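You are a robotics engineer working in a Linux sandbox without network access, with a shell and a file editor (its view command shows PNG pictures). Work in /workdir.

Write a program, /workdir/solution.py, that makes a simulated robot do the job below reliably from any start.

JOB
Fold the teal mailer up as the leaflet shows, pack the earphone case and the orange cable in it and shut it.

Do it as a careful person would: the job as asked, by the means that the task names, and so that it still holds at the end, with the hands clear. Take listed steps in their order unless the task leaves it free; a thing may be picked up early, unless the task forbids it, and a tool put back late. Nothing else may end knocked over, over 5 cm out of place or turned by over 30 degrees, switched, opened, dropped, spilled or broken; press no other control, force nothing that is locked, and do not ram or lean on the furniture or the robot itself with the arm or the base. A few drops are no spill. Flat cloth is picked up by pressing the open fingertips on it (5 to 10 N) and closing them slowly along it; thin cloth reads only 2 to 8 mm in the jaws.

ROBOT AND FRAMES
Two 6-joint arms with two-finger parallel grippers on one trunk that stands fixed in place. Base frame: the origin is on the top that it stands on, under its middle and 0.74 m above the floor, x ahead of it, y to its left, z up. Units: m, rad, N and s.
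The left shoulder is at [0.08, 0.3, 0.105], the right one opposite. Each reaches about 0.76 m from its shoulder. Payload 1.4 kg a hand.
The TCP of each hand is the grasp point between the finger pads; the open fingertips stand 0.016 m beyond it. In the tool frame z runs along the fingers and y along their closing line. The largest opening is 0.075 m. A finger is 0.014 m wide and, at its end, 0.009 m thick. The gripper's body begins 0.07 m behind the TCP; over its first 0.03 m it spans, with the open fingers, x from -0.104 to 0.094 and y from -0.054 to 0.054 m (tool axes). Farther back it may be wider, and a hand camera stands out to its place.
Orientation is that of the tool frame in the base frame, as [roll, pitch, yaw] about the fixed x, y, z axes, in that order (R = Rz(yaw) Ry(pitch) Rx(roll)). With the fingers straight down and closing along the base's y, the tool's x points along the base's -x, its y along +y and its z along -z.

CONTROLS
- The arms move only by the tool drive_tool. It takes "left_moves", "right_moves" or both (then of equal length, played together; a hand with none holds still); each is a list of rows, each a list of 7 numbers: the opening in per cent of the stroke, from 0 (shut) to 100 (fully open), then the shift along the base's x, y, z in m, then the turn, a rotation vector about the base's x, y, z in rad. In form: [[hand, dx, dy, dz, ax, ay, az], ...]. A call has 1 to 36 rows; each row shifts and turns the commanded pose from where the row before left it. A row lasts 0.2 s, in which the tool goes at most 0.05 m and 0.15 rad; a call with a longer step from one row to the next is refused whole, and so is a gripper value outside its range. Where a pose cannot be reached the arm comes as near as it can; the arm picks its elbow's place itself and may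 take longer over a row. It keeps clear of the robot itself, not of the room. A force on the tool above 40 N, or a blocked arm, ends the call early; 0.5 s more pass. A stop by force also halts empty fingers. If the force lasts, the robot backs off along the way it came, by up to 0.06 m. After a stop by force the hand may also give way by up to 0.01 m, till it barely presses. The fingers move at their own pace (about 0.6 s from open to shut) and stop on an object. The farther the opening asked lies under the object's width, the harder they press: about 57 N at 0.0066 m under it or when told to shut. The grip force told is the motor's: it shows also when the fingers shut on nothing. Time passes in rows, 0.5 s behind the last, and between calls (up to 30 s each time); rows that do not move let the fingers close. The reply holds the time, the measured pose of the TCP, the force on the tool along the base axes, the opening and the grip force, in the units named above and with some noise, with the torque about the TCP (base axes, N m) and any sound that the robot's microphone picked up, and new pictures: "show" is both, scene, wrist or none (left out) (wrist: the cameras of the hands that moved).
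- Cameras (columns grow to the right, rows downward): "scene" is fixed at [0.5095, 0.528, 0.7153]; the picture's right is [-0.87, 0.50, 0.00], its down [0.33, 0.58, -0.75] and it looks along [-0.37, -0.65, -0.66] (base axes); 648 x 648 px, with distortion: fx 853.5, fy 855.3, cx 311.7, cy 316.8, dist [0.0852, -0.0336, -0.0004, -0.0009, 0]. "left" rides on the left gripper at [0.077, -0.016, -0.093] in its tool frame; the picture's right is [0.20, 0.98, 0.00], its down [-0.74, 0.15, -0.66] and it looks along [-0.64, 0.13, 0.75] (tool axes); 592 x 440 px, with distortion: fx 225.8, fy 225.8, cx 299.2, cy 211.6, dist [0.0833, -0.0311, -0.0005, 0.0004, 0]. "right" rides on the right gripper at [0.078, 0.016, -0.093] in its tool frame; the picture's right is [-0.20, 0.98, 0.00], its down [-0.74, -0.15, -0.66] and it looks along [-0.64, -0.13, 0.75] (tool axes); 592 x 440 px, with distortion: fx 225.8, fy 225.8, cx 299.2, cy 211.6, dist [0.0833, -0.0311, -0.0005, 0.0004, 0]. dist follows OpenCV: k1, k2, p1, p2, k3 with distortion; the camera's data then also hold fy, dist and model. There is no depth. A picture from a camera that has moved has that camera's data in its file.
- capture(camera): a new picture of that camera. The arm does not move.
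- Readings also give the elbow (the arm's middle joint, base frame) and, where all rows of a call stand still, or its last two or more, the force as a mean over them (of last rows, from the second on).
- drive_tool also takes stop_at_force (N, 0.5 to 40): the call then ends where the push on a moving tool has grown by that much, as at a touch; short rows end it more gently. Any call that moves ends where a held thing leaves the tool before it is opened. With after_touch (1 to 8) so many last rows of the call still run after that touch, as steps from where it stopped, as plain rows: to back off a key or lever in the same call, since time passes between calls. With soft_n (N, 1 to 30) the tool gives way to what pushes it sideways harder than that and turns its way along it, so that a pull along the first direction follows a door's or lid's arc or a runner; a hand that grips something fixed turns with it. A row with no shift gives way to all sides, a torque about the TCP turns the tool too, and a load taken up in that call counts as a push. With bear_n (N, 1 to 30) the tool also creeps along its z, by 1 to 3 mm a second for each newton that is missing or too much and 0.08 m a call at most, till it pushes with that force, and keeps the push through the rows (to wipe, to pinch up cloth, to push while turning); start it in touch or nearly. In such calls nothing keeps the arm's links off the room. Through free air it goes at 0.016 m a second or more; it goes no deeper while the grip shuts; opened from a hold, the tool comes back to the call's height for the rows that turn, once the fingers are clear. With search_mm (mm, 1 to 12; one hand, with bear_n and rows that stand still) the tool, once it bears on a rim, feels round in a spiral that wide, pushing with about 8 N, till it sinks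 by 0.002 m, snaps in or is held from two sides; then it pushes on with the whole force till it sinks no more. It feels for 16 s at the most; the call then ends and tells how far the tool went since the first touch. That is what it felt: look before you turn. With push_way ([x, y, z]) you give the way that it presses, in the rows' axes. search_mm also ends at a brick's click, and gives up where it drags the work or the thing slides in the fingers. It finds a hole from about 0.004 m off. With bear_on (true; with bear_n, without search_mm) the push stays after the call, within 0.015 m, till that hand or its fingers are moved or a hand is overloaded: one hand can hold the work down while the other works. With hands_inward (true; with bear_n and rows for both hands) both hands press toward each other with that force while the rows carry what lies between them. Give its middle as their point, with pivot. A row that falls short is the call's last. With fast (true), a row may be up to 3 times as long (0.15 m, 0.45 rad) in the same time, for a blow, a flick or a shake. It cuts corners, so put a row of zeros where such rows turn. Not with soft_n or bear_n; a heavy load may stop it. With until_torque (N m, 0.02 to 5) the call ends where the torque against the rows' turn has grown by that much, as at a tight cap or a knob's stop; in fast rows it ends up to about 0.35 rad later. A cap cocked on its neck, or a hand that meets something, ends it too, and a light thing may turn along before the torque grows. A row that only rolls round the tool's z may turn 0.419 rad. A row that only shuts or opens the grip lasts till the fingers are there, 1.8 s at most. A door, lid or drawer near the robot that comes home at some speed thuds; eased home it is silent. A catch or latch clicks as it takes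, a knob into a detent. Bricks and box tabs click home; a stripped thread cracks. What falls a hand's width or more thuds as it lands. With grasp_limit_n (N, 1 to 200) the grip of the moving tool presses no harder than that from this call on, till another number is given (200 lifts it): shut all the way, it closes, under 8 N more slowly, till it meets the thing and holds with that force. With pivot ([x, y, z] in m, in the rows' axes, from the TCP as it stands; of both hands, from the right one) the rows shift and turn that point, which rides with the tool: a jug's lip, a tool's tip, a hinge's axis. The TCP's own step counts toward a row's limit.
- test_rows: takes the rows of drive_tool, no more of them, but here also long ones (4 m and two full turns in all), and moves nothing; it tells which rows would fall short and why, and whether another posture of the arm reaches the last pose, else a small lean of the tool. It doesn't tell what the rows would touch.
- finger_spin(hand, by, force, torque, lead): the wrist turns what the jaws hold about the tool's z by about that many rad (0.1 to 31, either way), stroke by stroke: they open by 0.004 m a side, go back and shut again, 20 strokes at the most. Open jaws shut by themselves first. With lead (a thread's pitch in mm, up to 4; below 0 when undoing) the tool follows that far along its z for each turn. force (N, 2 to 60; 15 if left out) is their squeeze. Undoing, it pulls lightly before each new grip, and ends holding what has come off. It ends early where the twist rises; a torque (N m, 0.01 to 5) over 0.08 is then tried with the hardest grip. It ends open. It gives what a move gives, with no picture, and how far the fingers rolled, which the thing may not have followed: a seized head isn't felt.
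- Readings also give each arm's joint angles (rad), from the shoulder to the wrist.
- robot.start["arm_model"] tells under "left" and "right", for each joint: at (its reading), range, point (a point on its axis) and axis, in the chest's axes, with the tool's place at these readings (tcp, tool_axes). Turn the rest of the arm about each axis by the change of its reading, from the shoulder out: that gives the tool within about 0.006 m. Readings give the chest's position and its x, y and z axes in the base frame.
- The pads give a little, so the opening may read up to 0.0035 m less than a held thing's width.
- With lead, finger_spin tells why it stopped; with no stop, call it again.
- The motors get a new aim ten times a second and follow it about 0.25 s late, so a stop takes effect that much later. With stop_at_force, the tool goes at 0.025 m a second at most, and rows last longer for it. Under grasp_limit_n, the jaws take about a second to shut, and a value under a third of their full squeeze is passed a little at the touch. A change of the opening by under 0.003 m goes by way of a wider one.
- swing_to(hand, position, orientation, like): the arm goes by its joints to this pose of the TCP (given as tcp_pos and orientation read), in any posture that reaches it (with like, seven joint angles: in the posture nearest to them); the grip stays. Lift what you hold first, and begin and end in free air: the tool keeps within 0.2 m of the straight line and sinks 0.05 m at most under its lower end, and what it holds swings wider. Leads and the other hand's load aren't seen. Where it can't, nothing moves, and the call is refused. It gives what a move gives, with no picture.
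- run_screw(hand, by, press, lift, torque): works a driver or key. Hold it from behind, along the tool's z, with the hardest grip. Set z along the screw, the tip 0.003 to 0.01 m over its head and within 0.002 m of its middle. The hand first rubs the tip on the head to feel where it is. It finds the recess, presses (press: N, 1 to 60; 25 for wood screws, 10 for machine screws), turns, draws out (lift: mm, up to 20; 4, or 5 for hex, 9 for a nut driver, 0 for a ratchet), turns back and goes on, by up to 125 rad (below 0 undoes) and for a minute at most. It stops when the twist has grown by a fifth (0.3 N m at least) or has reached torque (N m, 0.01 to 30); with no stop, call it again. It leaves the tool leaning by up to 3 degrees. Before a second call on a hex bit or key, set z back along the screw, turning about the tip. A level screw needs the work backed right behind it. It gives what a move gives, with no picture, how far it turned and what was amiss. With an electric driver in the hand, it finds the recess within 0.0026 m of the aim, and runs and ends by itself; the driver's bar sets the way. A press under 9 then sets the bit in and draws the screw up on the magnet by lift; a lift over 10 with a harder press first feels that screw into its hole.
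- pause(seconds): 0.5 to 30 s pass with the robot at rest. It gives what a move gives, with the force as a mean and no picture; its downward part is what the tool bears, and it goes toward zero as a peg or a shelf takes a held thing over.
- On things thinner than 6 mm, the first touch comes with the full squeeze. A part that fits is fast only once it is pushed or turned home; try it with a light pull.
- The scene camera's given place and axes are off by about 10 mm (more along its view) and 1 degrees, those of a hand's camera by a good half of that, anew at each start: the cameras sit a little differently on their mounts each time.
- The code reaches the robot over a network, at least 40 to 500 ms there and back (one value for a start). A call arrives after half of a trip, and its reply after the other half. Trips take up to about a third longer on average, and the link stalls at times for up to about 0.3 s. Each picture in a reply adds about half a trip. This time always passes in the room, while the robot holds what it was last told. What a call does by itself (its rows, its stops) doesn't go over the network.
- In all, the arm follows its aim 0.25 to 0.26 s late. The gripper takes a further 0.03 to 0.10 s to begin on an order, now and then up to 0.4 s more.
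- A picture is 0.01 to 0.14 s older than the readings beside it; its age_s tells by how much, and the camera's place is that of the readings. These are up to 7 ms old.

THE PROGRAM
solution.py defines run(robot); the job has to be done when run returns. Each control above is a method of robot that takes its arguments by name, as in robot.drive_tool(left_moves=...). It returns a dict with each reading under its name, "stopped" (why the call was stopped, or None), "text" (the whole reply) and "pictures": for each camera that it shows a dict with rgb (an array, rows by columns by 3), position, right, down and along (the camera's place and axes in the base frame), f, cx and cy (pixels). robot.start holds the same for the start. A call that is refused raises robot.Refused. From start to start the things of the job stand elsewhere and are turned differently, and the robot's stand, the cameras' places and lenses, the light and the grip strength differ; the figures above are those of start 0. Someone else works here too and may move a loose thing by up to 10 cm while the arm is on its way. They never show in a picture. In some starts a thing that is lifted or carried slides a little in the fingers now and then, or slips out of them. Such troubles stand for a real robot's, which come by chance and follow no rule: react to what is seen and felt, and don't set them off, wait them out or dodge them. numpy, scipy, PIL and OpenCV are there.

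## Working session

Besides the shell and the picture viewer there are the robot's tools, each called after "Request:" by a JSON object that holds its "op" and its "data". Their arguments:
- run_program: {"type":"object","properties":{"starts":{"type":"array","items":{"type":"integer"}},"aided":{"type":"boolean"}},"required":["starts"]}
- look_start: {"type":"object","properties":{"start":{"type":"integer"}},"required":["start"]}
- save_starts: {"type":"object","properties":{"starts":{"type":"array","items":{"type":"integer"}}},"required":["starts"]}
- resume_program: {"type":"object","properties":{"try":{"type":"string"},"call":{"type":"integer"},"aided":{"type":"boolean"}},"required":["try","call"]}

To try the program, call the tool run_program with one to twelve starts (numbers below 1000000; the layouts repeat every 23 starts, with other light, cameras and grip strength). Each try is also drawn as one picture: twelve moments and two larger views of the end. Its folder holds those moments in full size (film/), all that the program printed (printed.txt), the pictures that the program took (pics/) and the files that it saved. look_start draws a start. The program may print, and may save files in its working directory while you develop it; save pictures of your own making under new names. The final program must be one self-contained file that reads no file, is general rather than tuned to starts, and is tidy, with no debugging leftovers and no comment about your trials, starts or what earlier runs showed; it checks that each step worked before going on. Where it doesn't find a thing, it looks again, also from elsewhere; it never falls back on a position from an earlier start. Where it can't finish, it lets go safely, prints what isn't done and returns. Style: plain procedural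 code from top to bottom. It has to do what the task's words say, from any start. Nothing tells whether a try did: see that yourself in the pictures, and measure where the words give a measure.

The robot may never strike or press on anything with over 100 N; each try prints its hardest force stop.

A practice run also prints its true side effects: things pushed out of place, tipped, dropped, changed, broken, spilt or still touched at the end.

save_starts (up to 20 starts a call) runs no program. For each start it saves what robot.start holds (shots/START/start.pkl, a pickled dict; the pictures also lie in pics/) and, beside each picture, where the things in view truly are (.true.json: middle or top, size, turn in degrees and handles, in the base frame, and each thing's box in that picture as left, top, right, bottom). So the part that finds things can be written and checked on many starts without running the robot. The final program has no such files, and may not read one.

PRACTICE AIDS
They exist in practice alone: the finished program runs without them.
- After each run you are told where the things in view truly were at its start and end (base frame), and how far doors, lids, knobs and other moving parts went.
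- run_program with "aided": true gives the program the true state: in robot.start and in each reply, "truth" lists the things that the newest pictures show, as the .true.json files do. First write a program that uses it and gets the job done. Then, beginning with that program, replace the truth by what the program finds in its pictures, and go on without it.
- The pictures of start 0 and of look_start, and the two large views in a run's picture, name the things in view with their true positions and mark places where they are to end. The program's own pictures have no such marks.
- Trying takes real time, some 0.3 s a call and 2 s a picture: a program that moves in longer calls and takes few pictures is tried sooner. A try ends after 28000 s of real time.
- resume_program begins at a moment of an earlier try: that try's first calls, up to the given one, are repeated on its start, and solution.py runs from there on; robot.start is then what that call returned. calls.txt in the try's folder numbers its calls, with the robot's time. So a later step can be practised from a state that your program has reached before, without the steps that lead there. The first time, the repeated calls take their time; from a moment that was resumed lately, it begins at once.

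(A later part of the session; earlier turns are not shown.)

```bash
cd /workdir; cat dev/pr.sh; cat dev/shim.py; grep -E "Trouble|Not done|FAILED|STOP|folded, packed" runs/095*/printed.txt | grep -v "held thing" | cut -c1-200
```

```text
#!/bin/bash
# pr.sh run [from] [to]
d=$(ls -d /workdir/runs/${1}* | sort -V | tail -1); echo $d
grep -v '^ *$' $d/printed.txt | awk "/== ${2}/{p=1} /== ${3:-XX}/{p=0} p" | sed 's/latch_side/la/; s/stopped in row//; s/; the commanded.*//' | cut -c1-${W:-170}

# ======== development shim ========
import sys, pickle, copy, base64, traceback, time, zlib
np.set_printoptions(precision=1, suppress=True, linewidth=200)
DEV = dict(n=0, truth=None, looks=[], snaps={}, shift=None, log=[])
def _state(): return copy.deepcopy({k: v for k, v in S.items() if k not in ('robot', 'views', 'reply', 'edge_views')})
class Spy:
    def __init__(o, r): o.r = r; o.start = r.start; o.Refused = r.Refused
    def __getattr__(o, name):
        def f(**k):
            out = getattr(o.r, name)(**k); DEV['n'] += 1
            if out.get('truth'): DEV['truth'] = out['truth']
            if out.get('stopped'): print('   STOP', out['stopped'][:110])
            if name != 'test_rows':
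                for l in out['text'].split('\n'):
                    if 'out of reach' in l: print('   REACH', l[:5], l.split('can:')[1][:130])
            if out.get('heard'): print('   HEARD', out['heard'])
            return out
        return f
def _true():
    if not DEV['truth']: return None, np.full(len(KEYS), np.nan), {}
    p, a, by = true_state(DEV['truth'])
    if p is not None and DEV['shift'] is not None:
        p = np.r_[carried(DEV['shift'][0], np.r_[p[:2], 0])[:2], p[2] + DEV['shift'][1]]
    return p, a, by
def _where():
    f = sys._getframe(2)
    return f'{f.f_code.co_name}:{f.f_lineno - f.f_code.co_firstlineno}'
def _I(x): return ','.join(str(int(round(k))) for k in x)
def _report(tag, hands):
    p, a, by = _true(); inv = np.linalg.inv(mailer_frame(S['place'] if p is None else p)); t = ''
    for s in hands:
        tips = fingertips(s); e = inv[:3, :3] @ (tips[:3, 3] - S['goal'][s][0][:3, 3])
        if tag.startswith('insist'): e = inv[:3, :3] @ (tips[:3, 3] - sys._getframe(2).f_locals['step'][s][0][:3, 3])
        t += f" {NAME[s][0]}({_I(carried(inv, tips[:3, 3]))}) e({_I(e)}) w{read_width(s):.0f}"
        F = np.linalg.norm(S['reply'][NAME[s] + '_wrist_force']); t += f' f{F:.0f}' if F > 24 else ''
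    m = by.get('teal mailer', {})
    if 'latch' in tag and hands: t += ' t%.0f g%.0f sum%.1f' % (-hands[0] * np.degrees(np.arcsin((inv @ fingertips(hands[0]))[2, 1])), S['reply'][NAME[hands[0]] + '_grasp_force'], sum(a[index(k, hands[0])] for k in ('outer', 'top', 'inner')))
    print(f"[{DEV['n']}] {tag}{t} |", '' if p is None else _I(p), 'tilt%d' % m['tilt'] if m.get('tilt') else '', _changed(a))
def _changed(a):
    last = DEV.setdefault('shown', np.zeros(len(KEYS))); new = np.abs(a - last) >= 1.5; last[new] = a[new]
    return ' '.join(f'{n}={x:.0f}' for n, x, k in sorted(zip(SHORT, a, new)) if k)
_move, _look, _calibrate, _spot = move, look, calibrate, spot
def move(*steps, **k):
    tag = _where()
    try: _move(*steps, **k)
    finally: _report(tag, [s for s in (1, -1) if any(s in w for w in steps)])
    if tag in PICS:
        take(1, -1, 0); DEV['log'][-1]['tag'] = 'pic ' + tag
def _keep(views): return [{k: (np.clip(np.dstack(x) - 6, 0, 255).astype(np.uint8) if k == 'rgb' else x) for k, x in v.items() if k not in ('teal', 'hidden')} for v in views]
_take = take
def take(*sides):
    wait(0.5); out = []; DEV['raw'] = []
    for s in sides:
        pic = S['robot'].capture(camera=NAME[s])['pictures'][NAME[s]]; out.append(make_view(s, pic))
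        DEV['raw'].append((s, {**pic, 'rgb': cv2.imencode('.png', pic['rgb'])[1]}))
    DEV['log'].append(dict(n=DEV['n'], raw=DEV['raw'], reply={k: v for k, v in S['reply'].items() if k not in ('pictures', 'truth')}, state=_state(), true=_true(), tag=_where()))
    return out
def look(*args, **k):
    tag = _where(); i = len(DEV['log']); t0 = time.process_time()
    DEV['q'] = out = []
    try: _look(*args, **k)
    except Trouble: print('LOOK FAILED', tag, out); raise
    finally: DEV['log'][i].update(look=(args, k), tag=tag)
    p, a, by = _true()
    if p is None: print(f"[{DEV['n']}] LOOK {tag}", _I(S['place']), show_angles(S['angles']), out); return out
    if TRUTH:
        S['place'] = p; S['angles'] = np.where(np.isnan(a), S['angles'], a)
        print(f"[{DEV['n']}] LOOK {tag}", _I(p), show_angles(S['angles']))
    else:
        print(f"[{DEV['n']}] LOOK {tag}", _I(p), show_angles(a), '|| off', _I(S['place'] - p), show_angles(S['angles'] - a, 8), out)
    return out
_fit = fit
def fit(*a, **k):
    out = _fit(*a, **k)
    if k.get('learn'): print('FIT %.2f' % out)
    return out
def calibrate(*a):
    try: _calibrate(*a)
    finally:
        DEV['shift'] = None; p = _true()[0]
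        if p is not None: DEV['shift'] = (mailer_frame(S['place']) @ np.linalg.inv(mailer_frame(p)), S['place'][2] - p[2])
        print('CAL', S['place'], p, 'edge', S.get('edge'), S['errors'][1][:6], S['errors'][-1][:6], S['errors'][0][6:])
def spot(thing, views):
    out = _spot(thing, views); t = _true()[2].get(thing)
    print('   SPOT', thing, out, t and (_I(carried(DEV['shift'][0], np.array(t['centre']) * 1000)), round(t['yaw'] + DEV['shift'][1])))
    return out
NAMES = 'find park edge lift back front setback earsL earsR sideL sideR centre case cable lid end'.split()
_attempt, _run, _begin, _judge = attempt, run, begin, judge
def judge(*a):
    DEV['q'].append(round(float(_judge(*a)), 2)); return DEV['q'][-1]
DEV['q'] = []
class Done(Exception): pass
def _snap(name): DEV['snaps'][name] = (name, _state() | {'joints0': np.array(S['reply']['left_joint angles'])}, DEV['n'], DEV['shift'], S['reply']['t'])
def attempt(*step):
    name = NAMES[JOB.index(step)]
    if JOB.index(step) < DEV['first'] or name in SKIP: return True
    _snap(name)
    if DEV.get('done'): raise Done
    print('==', name, DEV['n'], 't%.0f' % S['reply']['t']); DEV['done'] = name == LAST
    return _attempt(*step)
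def begin(spy):
    DEV['first'] = 0
    if RESUME:
        blobs = pickle.loads(zlib.decompress(base64.b64decode(RESUME)))
        name, st, n, shift, _ = min(blobs, key=lambda b: abs(b[4] - spy.start['t']) + np.abs(b[1]['joints0'] - np.array(spy.start.get('left_joint angles'))).sum())
        S.update(clicks=0, latched=set(), adrift=set(), edge_views=[]); S['left edge'] = 335; S.update(st); S.update(robot=spy, reply=spy.start, views=[]); DEV.update(n=n, shift=shift, first=NAMES.index(name))
    else: _begin(spy)
def run(robot):
    DEV['truth'] = robot.start.get('truth')
    try: _run(Spy(robot))
    except Done: pass
    except Exception: print('FAILED', traceback.format_exc()[-600:])
    p, a, by = _true(); print('END', DEV['n'], 't%.0f' % S['reply']['t'], p, show_angles(a))
    pickle.dump(DEV['log'], open('looks.pkl', 'wb')); pickle.dump(DEV['snaps'], open('snaps.pkl', 'wb'))
    print(' ' * 3000)
runs/095_start24/printed.txt:Trouble in setting the back wall upright: the back wall does not stand upright
runs/095_start24/printed.txt:LOOK FAILED set_back:20 [-4.95, -0.23]
runs/095_start24/printed.txt:Trouble in setting the back wall upright: the mailer is not seen lying as it should
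runs/095_start24/printed.txt:Trouble in setting the back wall upright: the mailer is not seen lying as it should
runs/095_start24/printed.txt:Trouble in setting the back wall upright: the mailer is not seen lying as it should
runs/095_start24/printed.txt:Trouble in setting the back wall upright: the mailer is not seen lying as it should
runs/095_start24/printed.txt:Not done: setting the back wall upright, folding in the left ears, folding in the right ears, rolling the left wall, rolling the right wall, squaring the box, packing the 
runs/095_start40/printed.txt:Trouble in lifting the lid: the lid has not come up
runs/095_start40/printed.txt:Trouble in setting the back wall upright: the back wall does not stand upright
runs/095_start40/printed.txt:Trouble in folding in the left ears: the mailer has been moved
runs/095_start40/printed.txt:Trouble in folding in the left ears: the mailer has been moved
runs/095_start40/printed.txt:Trouble in folding in the left ears: the mailer is not seen lying as it should
runs/095_start40/printed.txt:Trouble in folding in the left ears: the mailer is not seen lying as it should
runs/095_start40/printed.txt:Trouble in folding in the left ears: the mailer is not seen lying as it should
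runs/095_start40/printed.txt:Not done: folding in the left ears, folding in the right ears, rolling the left wall, rolling the right wall, squaring the box, packing the earphone case, packing the oran
runs/095_start42/printed.txt:Trouble in raising the front wall: the front wall has not come up
runs/095_start42/printed.txt:Trouble in packing the earphone case: the earphone case is not in the hand
runs/095_start42/printed.txt:Trouble in shutting the lid: the tuck flap is not held in
runs/095_start42/printed.txt:Trouble in shutting the lid: the tuck flap does not bend
runs/095_start42/printed.txt:Trouble in shutting the lid: the mailer has been moved
runs/095_start42/printed.txt:Trouble in shutting the lid: the mailer has been moved
runs/095_start42/printed.txt:Trouble in shutting the lid: the tuck flap is not held in
runs/095_start42/printed.txt:Not done: shutting the lid
runs/095_start51/printed.txt:Trouble in setting the back wall upright: the back wall does not stand upright
runs/095_start51/printed.txt:LOOK FAILED set_back:20 [-0.03, -0.06]
runs/095_start51/printed.txt:Trouble in setting the back wall upright: the mailer is not seen lying as it should
runs/095_start51/printed.txt:Trouble in setting the back wall upright: the mailer is not seen lying as it should
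runs/095_start51/printed.txt:   STOP stopped in row 18 (left hand): the arm was blocked (forearm on the robot's body); the commanded pose is now th
runs/095_start51/printed.txt:Trouble in setting the back wall upright: left hand out of reach, approached as far as the arm can: row 1 (row 1: the arm would meet the robot's body; short by 0.018 m and
runs/095_start51/printed.txt:   STOP stopped in row 2 (left hand): the arm was blocked (forearm on the robot's body); the commanded pose is now the
runs/095_start51/printed.txt:Trouble in setting the back wall upright: left hand out of reach, approached as far as the arm can: row 1 (row 1: the arm would meet the robot's body; short by 0.017 m and
runs/095_start51/printed.txt:   STOP stopped in row 2 (left hand): the arm was blocked (forearm on the robot's body); the commanded pose is now the
runs/095_start51/printed.txt:Not done: setting the back wall upright, folding in the left ears, folding in the right ears, rolling the left wall, rolling the right wall, squaring the box, packing the 
runs/095_start52/printed.txt:Trouble in setting the back wall upright: the back wall does not stand upright
runs/095_start52/printed.txt:LOOK FAILED set_back:20 [-3.38, -0.07]
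runs/095_start52/printed.txt:Trouble in setting the back wall upright: the mailer is not seen lying as it should
runs/095_start52/printed.txt:Trouble in setting the back wall upright: the mailer is not seen lying as it should
runs/095_start52/printed.txt:Trouble in setting the back wall upright: the mailer is not seen lying as it should
runs/095_start52/printed.txt:Trouble in setting the back wall upright: the mailer is not seen lying as it should
runs/095_start52/printed.txt:Not done: setting the back wall upright, folding in the left ears, folding in the right ears, rolling the left wall, rolling the right wall, squaring the box, packing the 
runs/095_start57/printed.txt:LOOK FAILED set_back:20 [-0.14, -0.06]
runs/095_start57/printed.txt:Trouble in setting the back wall upright: the mailer is not seen lying as it should
runs/095_start57/printed.txt:Trouble in setting the back wall upright: the mailer is not seen lying as it should
runs/095_start57/printed.txt:Trouble in setting the back wall upright: the mailer is not seen lying as it should
runs/095_start57/printed.txt:Trouble in setting the back wall upright: the mailer is not seen lying as it should
runs/095_start57/printed.txt:Trouble in setting the back wall upright: right hand out of reach, approached as far as the arm can: row 1 (row 1: joint 4 at its end (1 is at the shoulder); short by 0.00
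runs/095_start57/printed.txt:Not done: setting the back wall upright, folding in the left ears, folding in the right ears, rolling the left wall, rolling the right wall, squaring the box, packing the 
runs/095_start63/printed.txt:Trouble in laying the mailer at the table's edge: the mailer does not come to the table's edge
runs/095_start63/printed.txt:Trouble in lifting the lid: the lid has not come up
runs/095_start63/printed.txt:Trouble in setting the back wall upright: the back wall does not stand upright
runs/095_start63/printed.txt:Trouble in setting the back wall upright: the back wall does not stand upright
runs/095_start63/printed.txt:Trouble in setting the back wall upright: the back wall does not stand upright
runs/095_start63/printed.txt:Trouble in setting the back wall upright: the back wall does not stand upright
runs/095_start63/printed.txt:Trouble in setting the back wall upright: the back wall does not stand upright
runs/095_start63/printed.txt:Not done: setting the back wall upright, folding in the left ears, folding in the right ears, rolling the left wall, rolling the right wall, squaring the box, packing the 
runs/095_start64/printed.txt:   STOP stopped in row 5 (right hand): the force on the tool passed its limit at 40 N (the readings are from after the
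runs/095_start64/printed.txt:   STOP stopped in row 1 (right hand): the force on the tool passed its limit at 40 N (the readings are from after the
runs/095_start64/printed.txt:Trouble in raising the front wall: stopped in row 1 (right hand): the force on the tool passed its limit at 40 N (the readings are from after the stop); the commanded pose
runs/095_start64/printed.txt:   STOP stopped in row 6 (right hand): the force on the tool passed its limit at 40 N (the readings are from after the
runs/095_start64/printed.txt:   STOP stopped in row 4 (right hand): the force on the tool passed its limit at 40 N (the readings are from after the
runs/095_start64/printed.txt:Trouble in setting the back wall upright: the back wall does not stand upright
runs/095_start64/printed.txt:LOOK FAILED set_back:20 [-0.06, -0.03]
runs/095_start64/printed.txt:Trouble in setting the back wall upright: the mailer is not seen lying as it should
runs/095_start64/printed.txt:Trouble in setting the back wall upright: the mailer is not seen lying as it should
runs/095_start64/printed.txt:Trouble in setting the back wall upright: right hand out of reach, approached as far as the arm can: row 1 (row 1: joint 4 at its end (1 is at the shoulder); short by 0.01
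runs/095_start64/printed.txt:Trouble in setting the back wall upright: the mailer is not seen lying as it should
runs/095_start64/printed.txt:Not done: setting the back wall upright, folding in the left ears, folding in the right ears, rolling the left wall, rolling the right wall, squaring the box, packing the 
runs/095_start67/printed.txt:Trouble in folding in the left ears: the mailer has been moved
runs/095_start67/printed.txt:Trouble in folding in the left ears: the mailer has been moved
runs/095_start67/printed.txt:Trouble in folding in the left ears: the mailer has been moved
runs/095_start67/printed.txt:Trouble in folding in the left ears: the mailer has been moved
runs/095_start67/printed.txt:Trouble in folding in the left ears: left hand out of reach, approached as far as the arm can: row 1 (row 1: joint 4 at its end (1 is at the shoulder); short by 0.004 m an
runs/095_start67/printed.txt:Not done: folding in the left ears, folding in the right ears, rolling the left wall, rolling the right wall, squaring the box, packing the earphone case, packing the oran
runs/095_start70/printed.txt:LOOK FAILED set_back:20 [-3.27, 0.0]
runs/095_start70/printed.txt:Trouble in setting the back wall upright: the mailer is not seen lying as it should
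runs/095_start70/printed.txt:Trouble in setting the back wall upright: the mailer is not seen lying as it should
runs/095_start70/printed.txt:Trouble in setting the back wall upright: the mailer is not seen lying as it should
runs/095_start70/printed.txt:Trouble in setting the back wall upright: the mailer is not seen lying as it should
runs/095_start70/printed.txt:Trouble in setting the back wall upright: the mailer is not seen lying as it should
runs/095_start70/printed.txt:Not done: setting the back wall upright, folding in the left ears, folding in the right ears, rolling the left wall, rolling the right wall, squaring the box, packing the 
runs/095_start71/printed.txt:LOOK FAILED set_back:20 [-2.49, -0.06]
runs/095_start71/printed.txt:Trouble in setting the back wall upright: the mailer is not seen lying as it should
runs/095_start71/printed.txt:Trouble in setting the back wall upright: the mailer is not seen lying as it should
runs/095_start71/printed.txt:Trouble in setting the back wall upright: right hand out of reach, approached as far as the arm can: row 1 (row 1: joint 4 at its end (1 is at the shoulder); short by 0.01
runs/095_start71/printed.txt:Trouble in setting the back wall upright: the mailer is not seen lying as it should
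runs/095_start71/printed.txt:Trouble in setting the back wall upright: right hand out of reach, approached as far as the arm can: row 1 (row 1: joint 4 at its end (1 is at the shoulder); short by 0.01
runs/095_start71/printed.txt:Not done: setting the back wall upright, folding in the left ears, folding in the right ears, rolling the left wall, rolling the right wall, squaring the box, packing the 
runs/095_start84/printed.txt:Trouble in setting the back wall upright: the back wall does not stand upright
runs/095_start84/printed.txt:Trouble in folding in the left ears: the mailer has been moved
runs/095_start84/printed.txt:Trouble in rolling the left wall: the back wall does not stand so that the side wall can be rolled
runs/095_start84/printed.txt:Trouble in rolling the left wall: the back wall does not stand so that the side wall can be rolled
runs/095_start84/printed.txt:Trouble in rolling the left wall: the back wall does not stand so that the side wall can be rolled
runs/095_start84/printed.txt:Trouble in rolling the left wall: the back wall does not stand so that the side wall can be rolled
runs/095_start84/printed.txt:Trouble in rolling the left wall: the back wall does not stand so that the side wall can be rolled
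runs/095_start84/printed.txt:Not done: rolling the left wall, rolling the right wall, squaring the box, packing the earphone case, packing the orange cable, shutting the lid
```

```bash
cd /workdir; diff /tmp/src_093/d_steps.py src/d_steps.py | head -300; cat dev/clear.py
```

```text
63a64,67
> def working_place(y=0, yaw=0, x=305):
>     return np.array([min(x, S['edge'] - 18), y, yaw])
> 
> 
71a76,81
> def check_unmoved():
>     last = S['place']
>     look()
>     require(np.abs(S['place'] - last).max() < 15, 'the mailer has been moved')
> 
> 
73c83
<     """Take the front wall in the jaws and see where the mailer has come to lie."""
---
>     """Take the front wall in the jaws, and bring the mailer back if it lies far out of the way."""
75,76c85,87
<     move(front_grip(s, OPEN, 95, 90), front_grip(s, OPEN, 85), slow(front_grip(s, OPEN), 20),
<          *shutting(lambda width: front_grip(s, width)))
---
>     move(front_grip(s, OPEN, 95, 90), front_grip(s, OPEN, 85))
>     check_unmoved()
>     move(slow(front_grip(s, OPEN), 20), *shutting(lambda width: front_grip(s, width)))
80a92,96
>     if (np.abs(S['place'] - working_place()) > (80, 65, 25)).any():
>         move(aside(-s))
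>         carry(working_place(), lambda: front_grip(s))
>         move(watch(-s))
>         look()
102c118
<     for s in busy:
---
>     for s in sorted(busy, key=lambda s: 1.2 < widths[s] < 8):  # a hand that holds the card lets go last
258c274
<         return lean(np.degrees(np.arctan2(v, u)), np.interp(np.hypot(u, v), (120, 165), (25, 0)), 0)
---
>         return lean(np.degrees(np.arctan2(v, u)), np.interp(np.hypot(u, v), (130, 190, 420, 500), (25, 0, 0, -18)), 0)
271,272c287
<     move(both(skimming, 170), beside(170, 60), speed=20)
<     move(both(lambda s: at(s, (20, 170, 110), lean(90, 10, -80), OPEN)))
---
>     move(both(skimming, 170), beside(170, 70), speed=20)
276c291
< def bring_to_edge():
---
> def bring_to_edge(least_x=0):
278c293,294
<     target = np.array([S['edge'] - 17, 32, 0])
---
>     x = max(S['edge'] - 17, least_x)
>     target = np.array([x, 32, np.interp(x, (290, 325), (10, 0))])  # near the robot, a turn gives the right hand room
298,299c314,331
< def raise_back():
<     """Tip the blank on the table's edge, slip a finger under the lid's wing and swing the lid over."""
---
> def across_lid(point, tilt, roll, push=(0, 0, 0), toward=90):
>     """The right hand, wide open, with the pad of its lower finger at the point."""
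>     return at(-1, point, lean(toward, tilt, toward - 90 + roll), OPEN, 37, push)
> 
> 
> def under_lid(degrees, arm, v, tilt, roll, off, stiffness=0.5):
>     point, way = on('back', -56.5 - arm, v, off, back=degrees)
>     return across_lid(point, tilt, roll, way * spring(stiffness, degrees, arm))
> 
> 
> def beside_lid(degrees):
>     """The way by which the right hand comes to the half raised lid."""
>     return [across_lid((-20, 210, 100), 40, 30, toward=92),
>             *[under_lid(degrees, 108, v, 66, 0.85 * degrees + 3, 12, 0) for v in (170, 92)]]
> 
> 
> def lift_lid():
>     """Tip the blank on the table's edge, slip a finger under the lid's wing and lift the lid half way."""
303,304c335,337
<     def anchor(u, v):
<         return lambda z, force=0: at(1, (u, v, z), lean(88, 54, 0), push=(0, 0, -force))
---
>     def anchor(z, force=0):
>         u = min(8, max(ledge - 22, ledge / 2 - 28))
>         return at(1, (u, 60 + (8 - u) / 3, z), lean(88 - (8 - u) / 6, 54, 0), push=(0, 0, -force))
306,307c339,352
<     def finger(point, tilt, roll, push=(0, 0, 0), toward=90):
<         return at(-1, point, lean(toward, tilt, toward - 90 + roll), OPEN, 37, push)
---
>     bring_to_edge(347 if S['edge'] < 344 else 0)  # the tuck flap has to be clear of the mast's foot
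>     ledge = S['edge'] + 20 - S['place'][0]
>     move(lever(70) | ready(-1, OPEN), lever(25) | across_lid((-90, 165, 70), 30, 0),
>          across_lid((-160, 155, 35), 62, 10), across_lid((-168, 155, 12), 66, 10))
>     move(lever(-0.29 * (104 - ledge)), speed=6)
>     move(across_lid((-170, 105, 12), 66, 10), speed=15)
>     move(slow(lever(25), 8), anchor(45))
>     press_down(anchor, 23)
>     move(under_lid(20, 112, 98, 66, 20, 4), under_lid(40, 110, 95, 66, 38, 1), under_lid(62, 108, 92, 66, 55, -2),
>          under_lid(85, 105, 90, 66, 68, -5), under_lid(105, 102, 88, 66, 75, -8), under_lid(85, 105, 90, 66, 68, -5, 0.3),
>          under_lid(62, 108, 90, 66, 55, -2, 0), *beside_lid(52)[:0:-1], speed=15)
>     move(beside_lid(52)[0], slow(anchor(4), 15), anchor(30), both(ready), both(watch))
>     look(back=52)
>     require(angle('back') > 35, 'the lid has not come up')
309,311d353
<     def lift(degrees, arm, v, tilt, roll, off, stiffness=0.5, toward=90):
<         point, way = on('back', -56.5 - arm, v, off, back=degrees)
<         return finger(point, tilt, roll, way * spring(stiffness, degrees, arm), toward)
313c355,359
<     middle, side = anchor(8, 60), anchor(14, 112)
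---
> def raise_back():
>     """Swing the lid far over, so that the back wall stays up."""
>     def anchor(z, force=0):
>         return at(1, (14, 112, z), lean(88, 54, 0), push=(0, 0, -force))
> 
315,330c361,368
<     move(lever(70) | ready(-1, OPEN), lever(25) | finger((-90, 165, 70), 30, 0),
<          finger((-160, 155, 35), 62, 10), finger((-168, 155, 12), 66, 10))
<     move(lever(-19), speed=6)
<     move(finger((-170, 105, 12), 66, 10), speed=15)
<     move(slow(lever(25), 8), middle(45))
<     press_down(middle, 25)
<     move(lift(20, 112, 98, 66, 20, 4), lift(40, 110, 95, 66, 38, 1), lift(62, 108, 92, 66, 55, -2),
<          lift(85, 105, 90, 66, 68, -5), lift(105, 102, 88, 66, 75, -8), lift(85, 105, 90, 66, 68, -5, 0.3),
<          lift(62, 108, 90, 66, 55, -2, 0), lift(50, 108, 88, 66, 48, 2, 0), speed=15)
<     move(slow(middle(4), 15), middle(16), side(16))
<     press_down(side, 25, 16)
<     move(lift(62, 108, 84, 66, 55, -2, 0.2), lift(85, 105, 80, 66, 68, -5), lift(105, 102, 74, 66, 75, -8),
<          lift(122, 100, 70, 64, 78, -9), lift(138, 98, 70, 60, 80, -10), lift(152, 98, 70, 56, 80, -10), speed=15)
<     move(lift(122, 100, 72, 64, 78, -5, 0.2), lift(100, 102, 76, 66, 75, -2, 0), lift(85, 105, 80, 66, 68, 3, 0),
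<          lift(76, 108, 95, 66, 65, 10, 0, 92), lift(76, 108, 170, 66, 65, 10, 0, 95), speed=12)
<     move(finger((-20, 210, 100), 40, 30, toward=92), slow(side(4), 15), side(30), both(ready), both(watch))
---
>     way_in = beside_lid(angle('back'))
>     move(ready(1) | ready(-1, OPEN), anchor(25) | way_in[0], way_in[1], slow(way_in[2], 20))
>     press_down(anchor, 25)
>     move(under_lid(62, 108, 84, 66, 55, -2, 0.2), under_lid(85, 105, 80, 66, 68, -5), under_lid(105, 102, 74, 66, 75, -8),
>          under_lid(122, 100, 70, 64, 78, -9), under_lid(138, 98, 70, 60, 80, -10), under_lid(152, 98, 70, 56, 80, -10), speed=15)
>     move(under_lid(122, 100, 72, 64, 78, -5, 0.2), under_lid(100, 102, 76, 66, 75, -2, 0), under_lid(85, 105, 80, 66, 68, 3, 0),
>          *beside_lid(76)[:0:-1], speed=12)
>     move(way_in[0], slow(anchor(4), 15), anchor(30), both(ready), both(watch))
332c370
<     require(angle('back') > 55, 'the back wall has not come up')
---
>     require(angle('back') > 60, 'the back wall has not come up')
345c383
<     press_down(anchor, 22)
---
>     press_down(anchor, 19)
368,369c406,407
<     move(both(ready), anchor(70, v=150) | at(-1, (-85, 200, 70), lean(125, 58, -70)),
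<          anchor(25) | at(-1, (-98, 165, 42), lean(148, 62, -90)))
---
>     move(both(ready), anchor(70, v=150) | at(-1, (-75, 172, 70), lean(120, 37, -70)),
>          anchor(25) | at(-1, (-99, 135, 42), lean(152, 52, -90)))
377c415
<     move(at(-1, (-88, 170, 48), lean(140, 58, -90)), at(-1, (-40, 210, 100), lean(100, 45, -50)), speed=25)
---
>     move(at(-1, (-98, 135, 50), lean(148, 50, -90)), at(-1, (-75, 172, 75), lean(120, 38, -70)), ready(-1), speed=25)
387c425
<         point, way = on('back ear', -72.5, 128, off, back=back, back_ear=degrees)
---
>         point, way = on('back ear', -78, 128, off, back=back, back_ear=degrees)
391c429
<          at(s, (-104, 158, 22), lean(90, 55, -10)), at(s, (-106, 124, 18), lean(90, 55, -10)))
---
>          at(s, (-104, 158, 26), lean(90, 55, -10)), at(s, (-106, 124, 23), lean(90, 55, -10)))
416d453
<     ears = [ear for ear in ('back_ear', 'front_ear') if angle(ear, s) < 80]
418c455
<     carry((S['edge'] - 22, 0, 0), lambda: front_grip(-s) | ready(s))
---
>     carry(working_place(yaw=-14 * s), lambda: front_grip(-s) | ready(s))
420c457
<     if 'back_ear' in ears:
---
>     if angle('back_ear', s) < 80:
422c459,461
<     if 'front_ear' in ears:
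---
>         move(ready(s))
>         look(side=s, back=80, back_ear=95)
>     if angle('front_ear', s) < 80:
447c486
<     carry((min(320, S['edge'] - 22), 18 * s, 0), lambda: front_grip(-s) | at(s, (0, 220, 100), lean(95, 48, -35)))
---
>     carry(working_place(18 * s, x=320), lambda: front_grip(-s) | at(s, (0, 220, 100), lean(95, 48, -35)))
477c516,518
<     move(lift(25, 6, 34, 16, 58, 5, 0), lift(45, 8, 32, 10, 58, 10, 1), lift(65, 10, 34, 7, 60, 14, 1), speed=12)
---
>     for step in (lift(25, 6, 34, 16, 58, 5, 0), lift(45, 8, 32, 10, 58, 10, 1), lift(65, 10, 34, 7, 60, 14, 1)):
>         move(step, speed=12)
>         require(np.linalg.norm((fingertips(s) - step[s][0])[:3, 3]) < 13, 'the fingers have caught on the side flap')
481c522,523
<     move(front_grip(-s, force=14) | lift(70, 10, 37, 6, 60, 20, 1), lasting(lift(75, 10, 39, 5, 60, 22, 1, OPEN), 4),
---
>     move(front_grip(-s, force=14) | lift(68, 10, 35, 6, 60, 20, 1),
>          *[lift(68 + width / 12, 10, 35 + width / 25, 6, 60, 22, 1, width) for width in np.linspace(5, OPEN, 11)],
498c540
<     return min(297, S['edge'] - 50), 25 * s, 12 * s
---
>     return working_place(25 * s, 12 * s, 297)
519a562
>     require(angle('top', s) + angle('inner', s) > 50, 'the side wall has not bent over')
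560c603
<     if angle('outer', s) < 35:
---
>     if angle('top', s) + angle('inner', s) < 50:
575c618
<     carry((min(305, S['edge'] - 50), 0, 0), lambda: front_grip(1) | watch(-1))
---
>     carry(working_place(), lambda: front_grip(1) | watch(-1))
_CX=pickle.load(open('/workdir/dev/coll.pkl','rb'))
def _seg(P,a,b):
    d=b-a; t=np.clip(((P-a)*d).sum(-1)/(d*d).sum(-1),0,1); return np.linalg.norm(P-a-t[...,None]*d,axis=-1)
def clearance(s,q):
    tips,_,links=forward(s,q); m=np.diag([1,s,1,1.]); T=m@tips@m; H=carried(links,S['arm'][s]['points'])*[1,s,1]
    x=_CX; C=x[:-6].reshape(-1,4); h,r2,r3,r4,r5,cx=x[-6:]
    P=np.r_[C[:,:3]@T[:3,:3].T+T[:3,3],H[4:6]]; R=np.r_[C[:,3],r4,r5]
    d=np.r_[_seg(P,np.array([cx,300,-50.]),np.array([cx,300,h]))-R,_seg(P,H[1],H[2])-R-r2,_seg(P,np.zeros(3),np.array([0,0,800.]))-R-r3]
    return -4*np.log(np.exp(-np.clip(d,-200,400)/4).sum())
```

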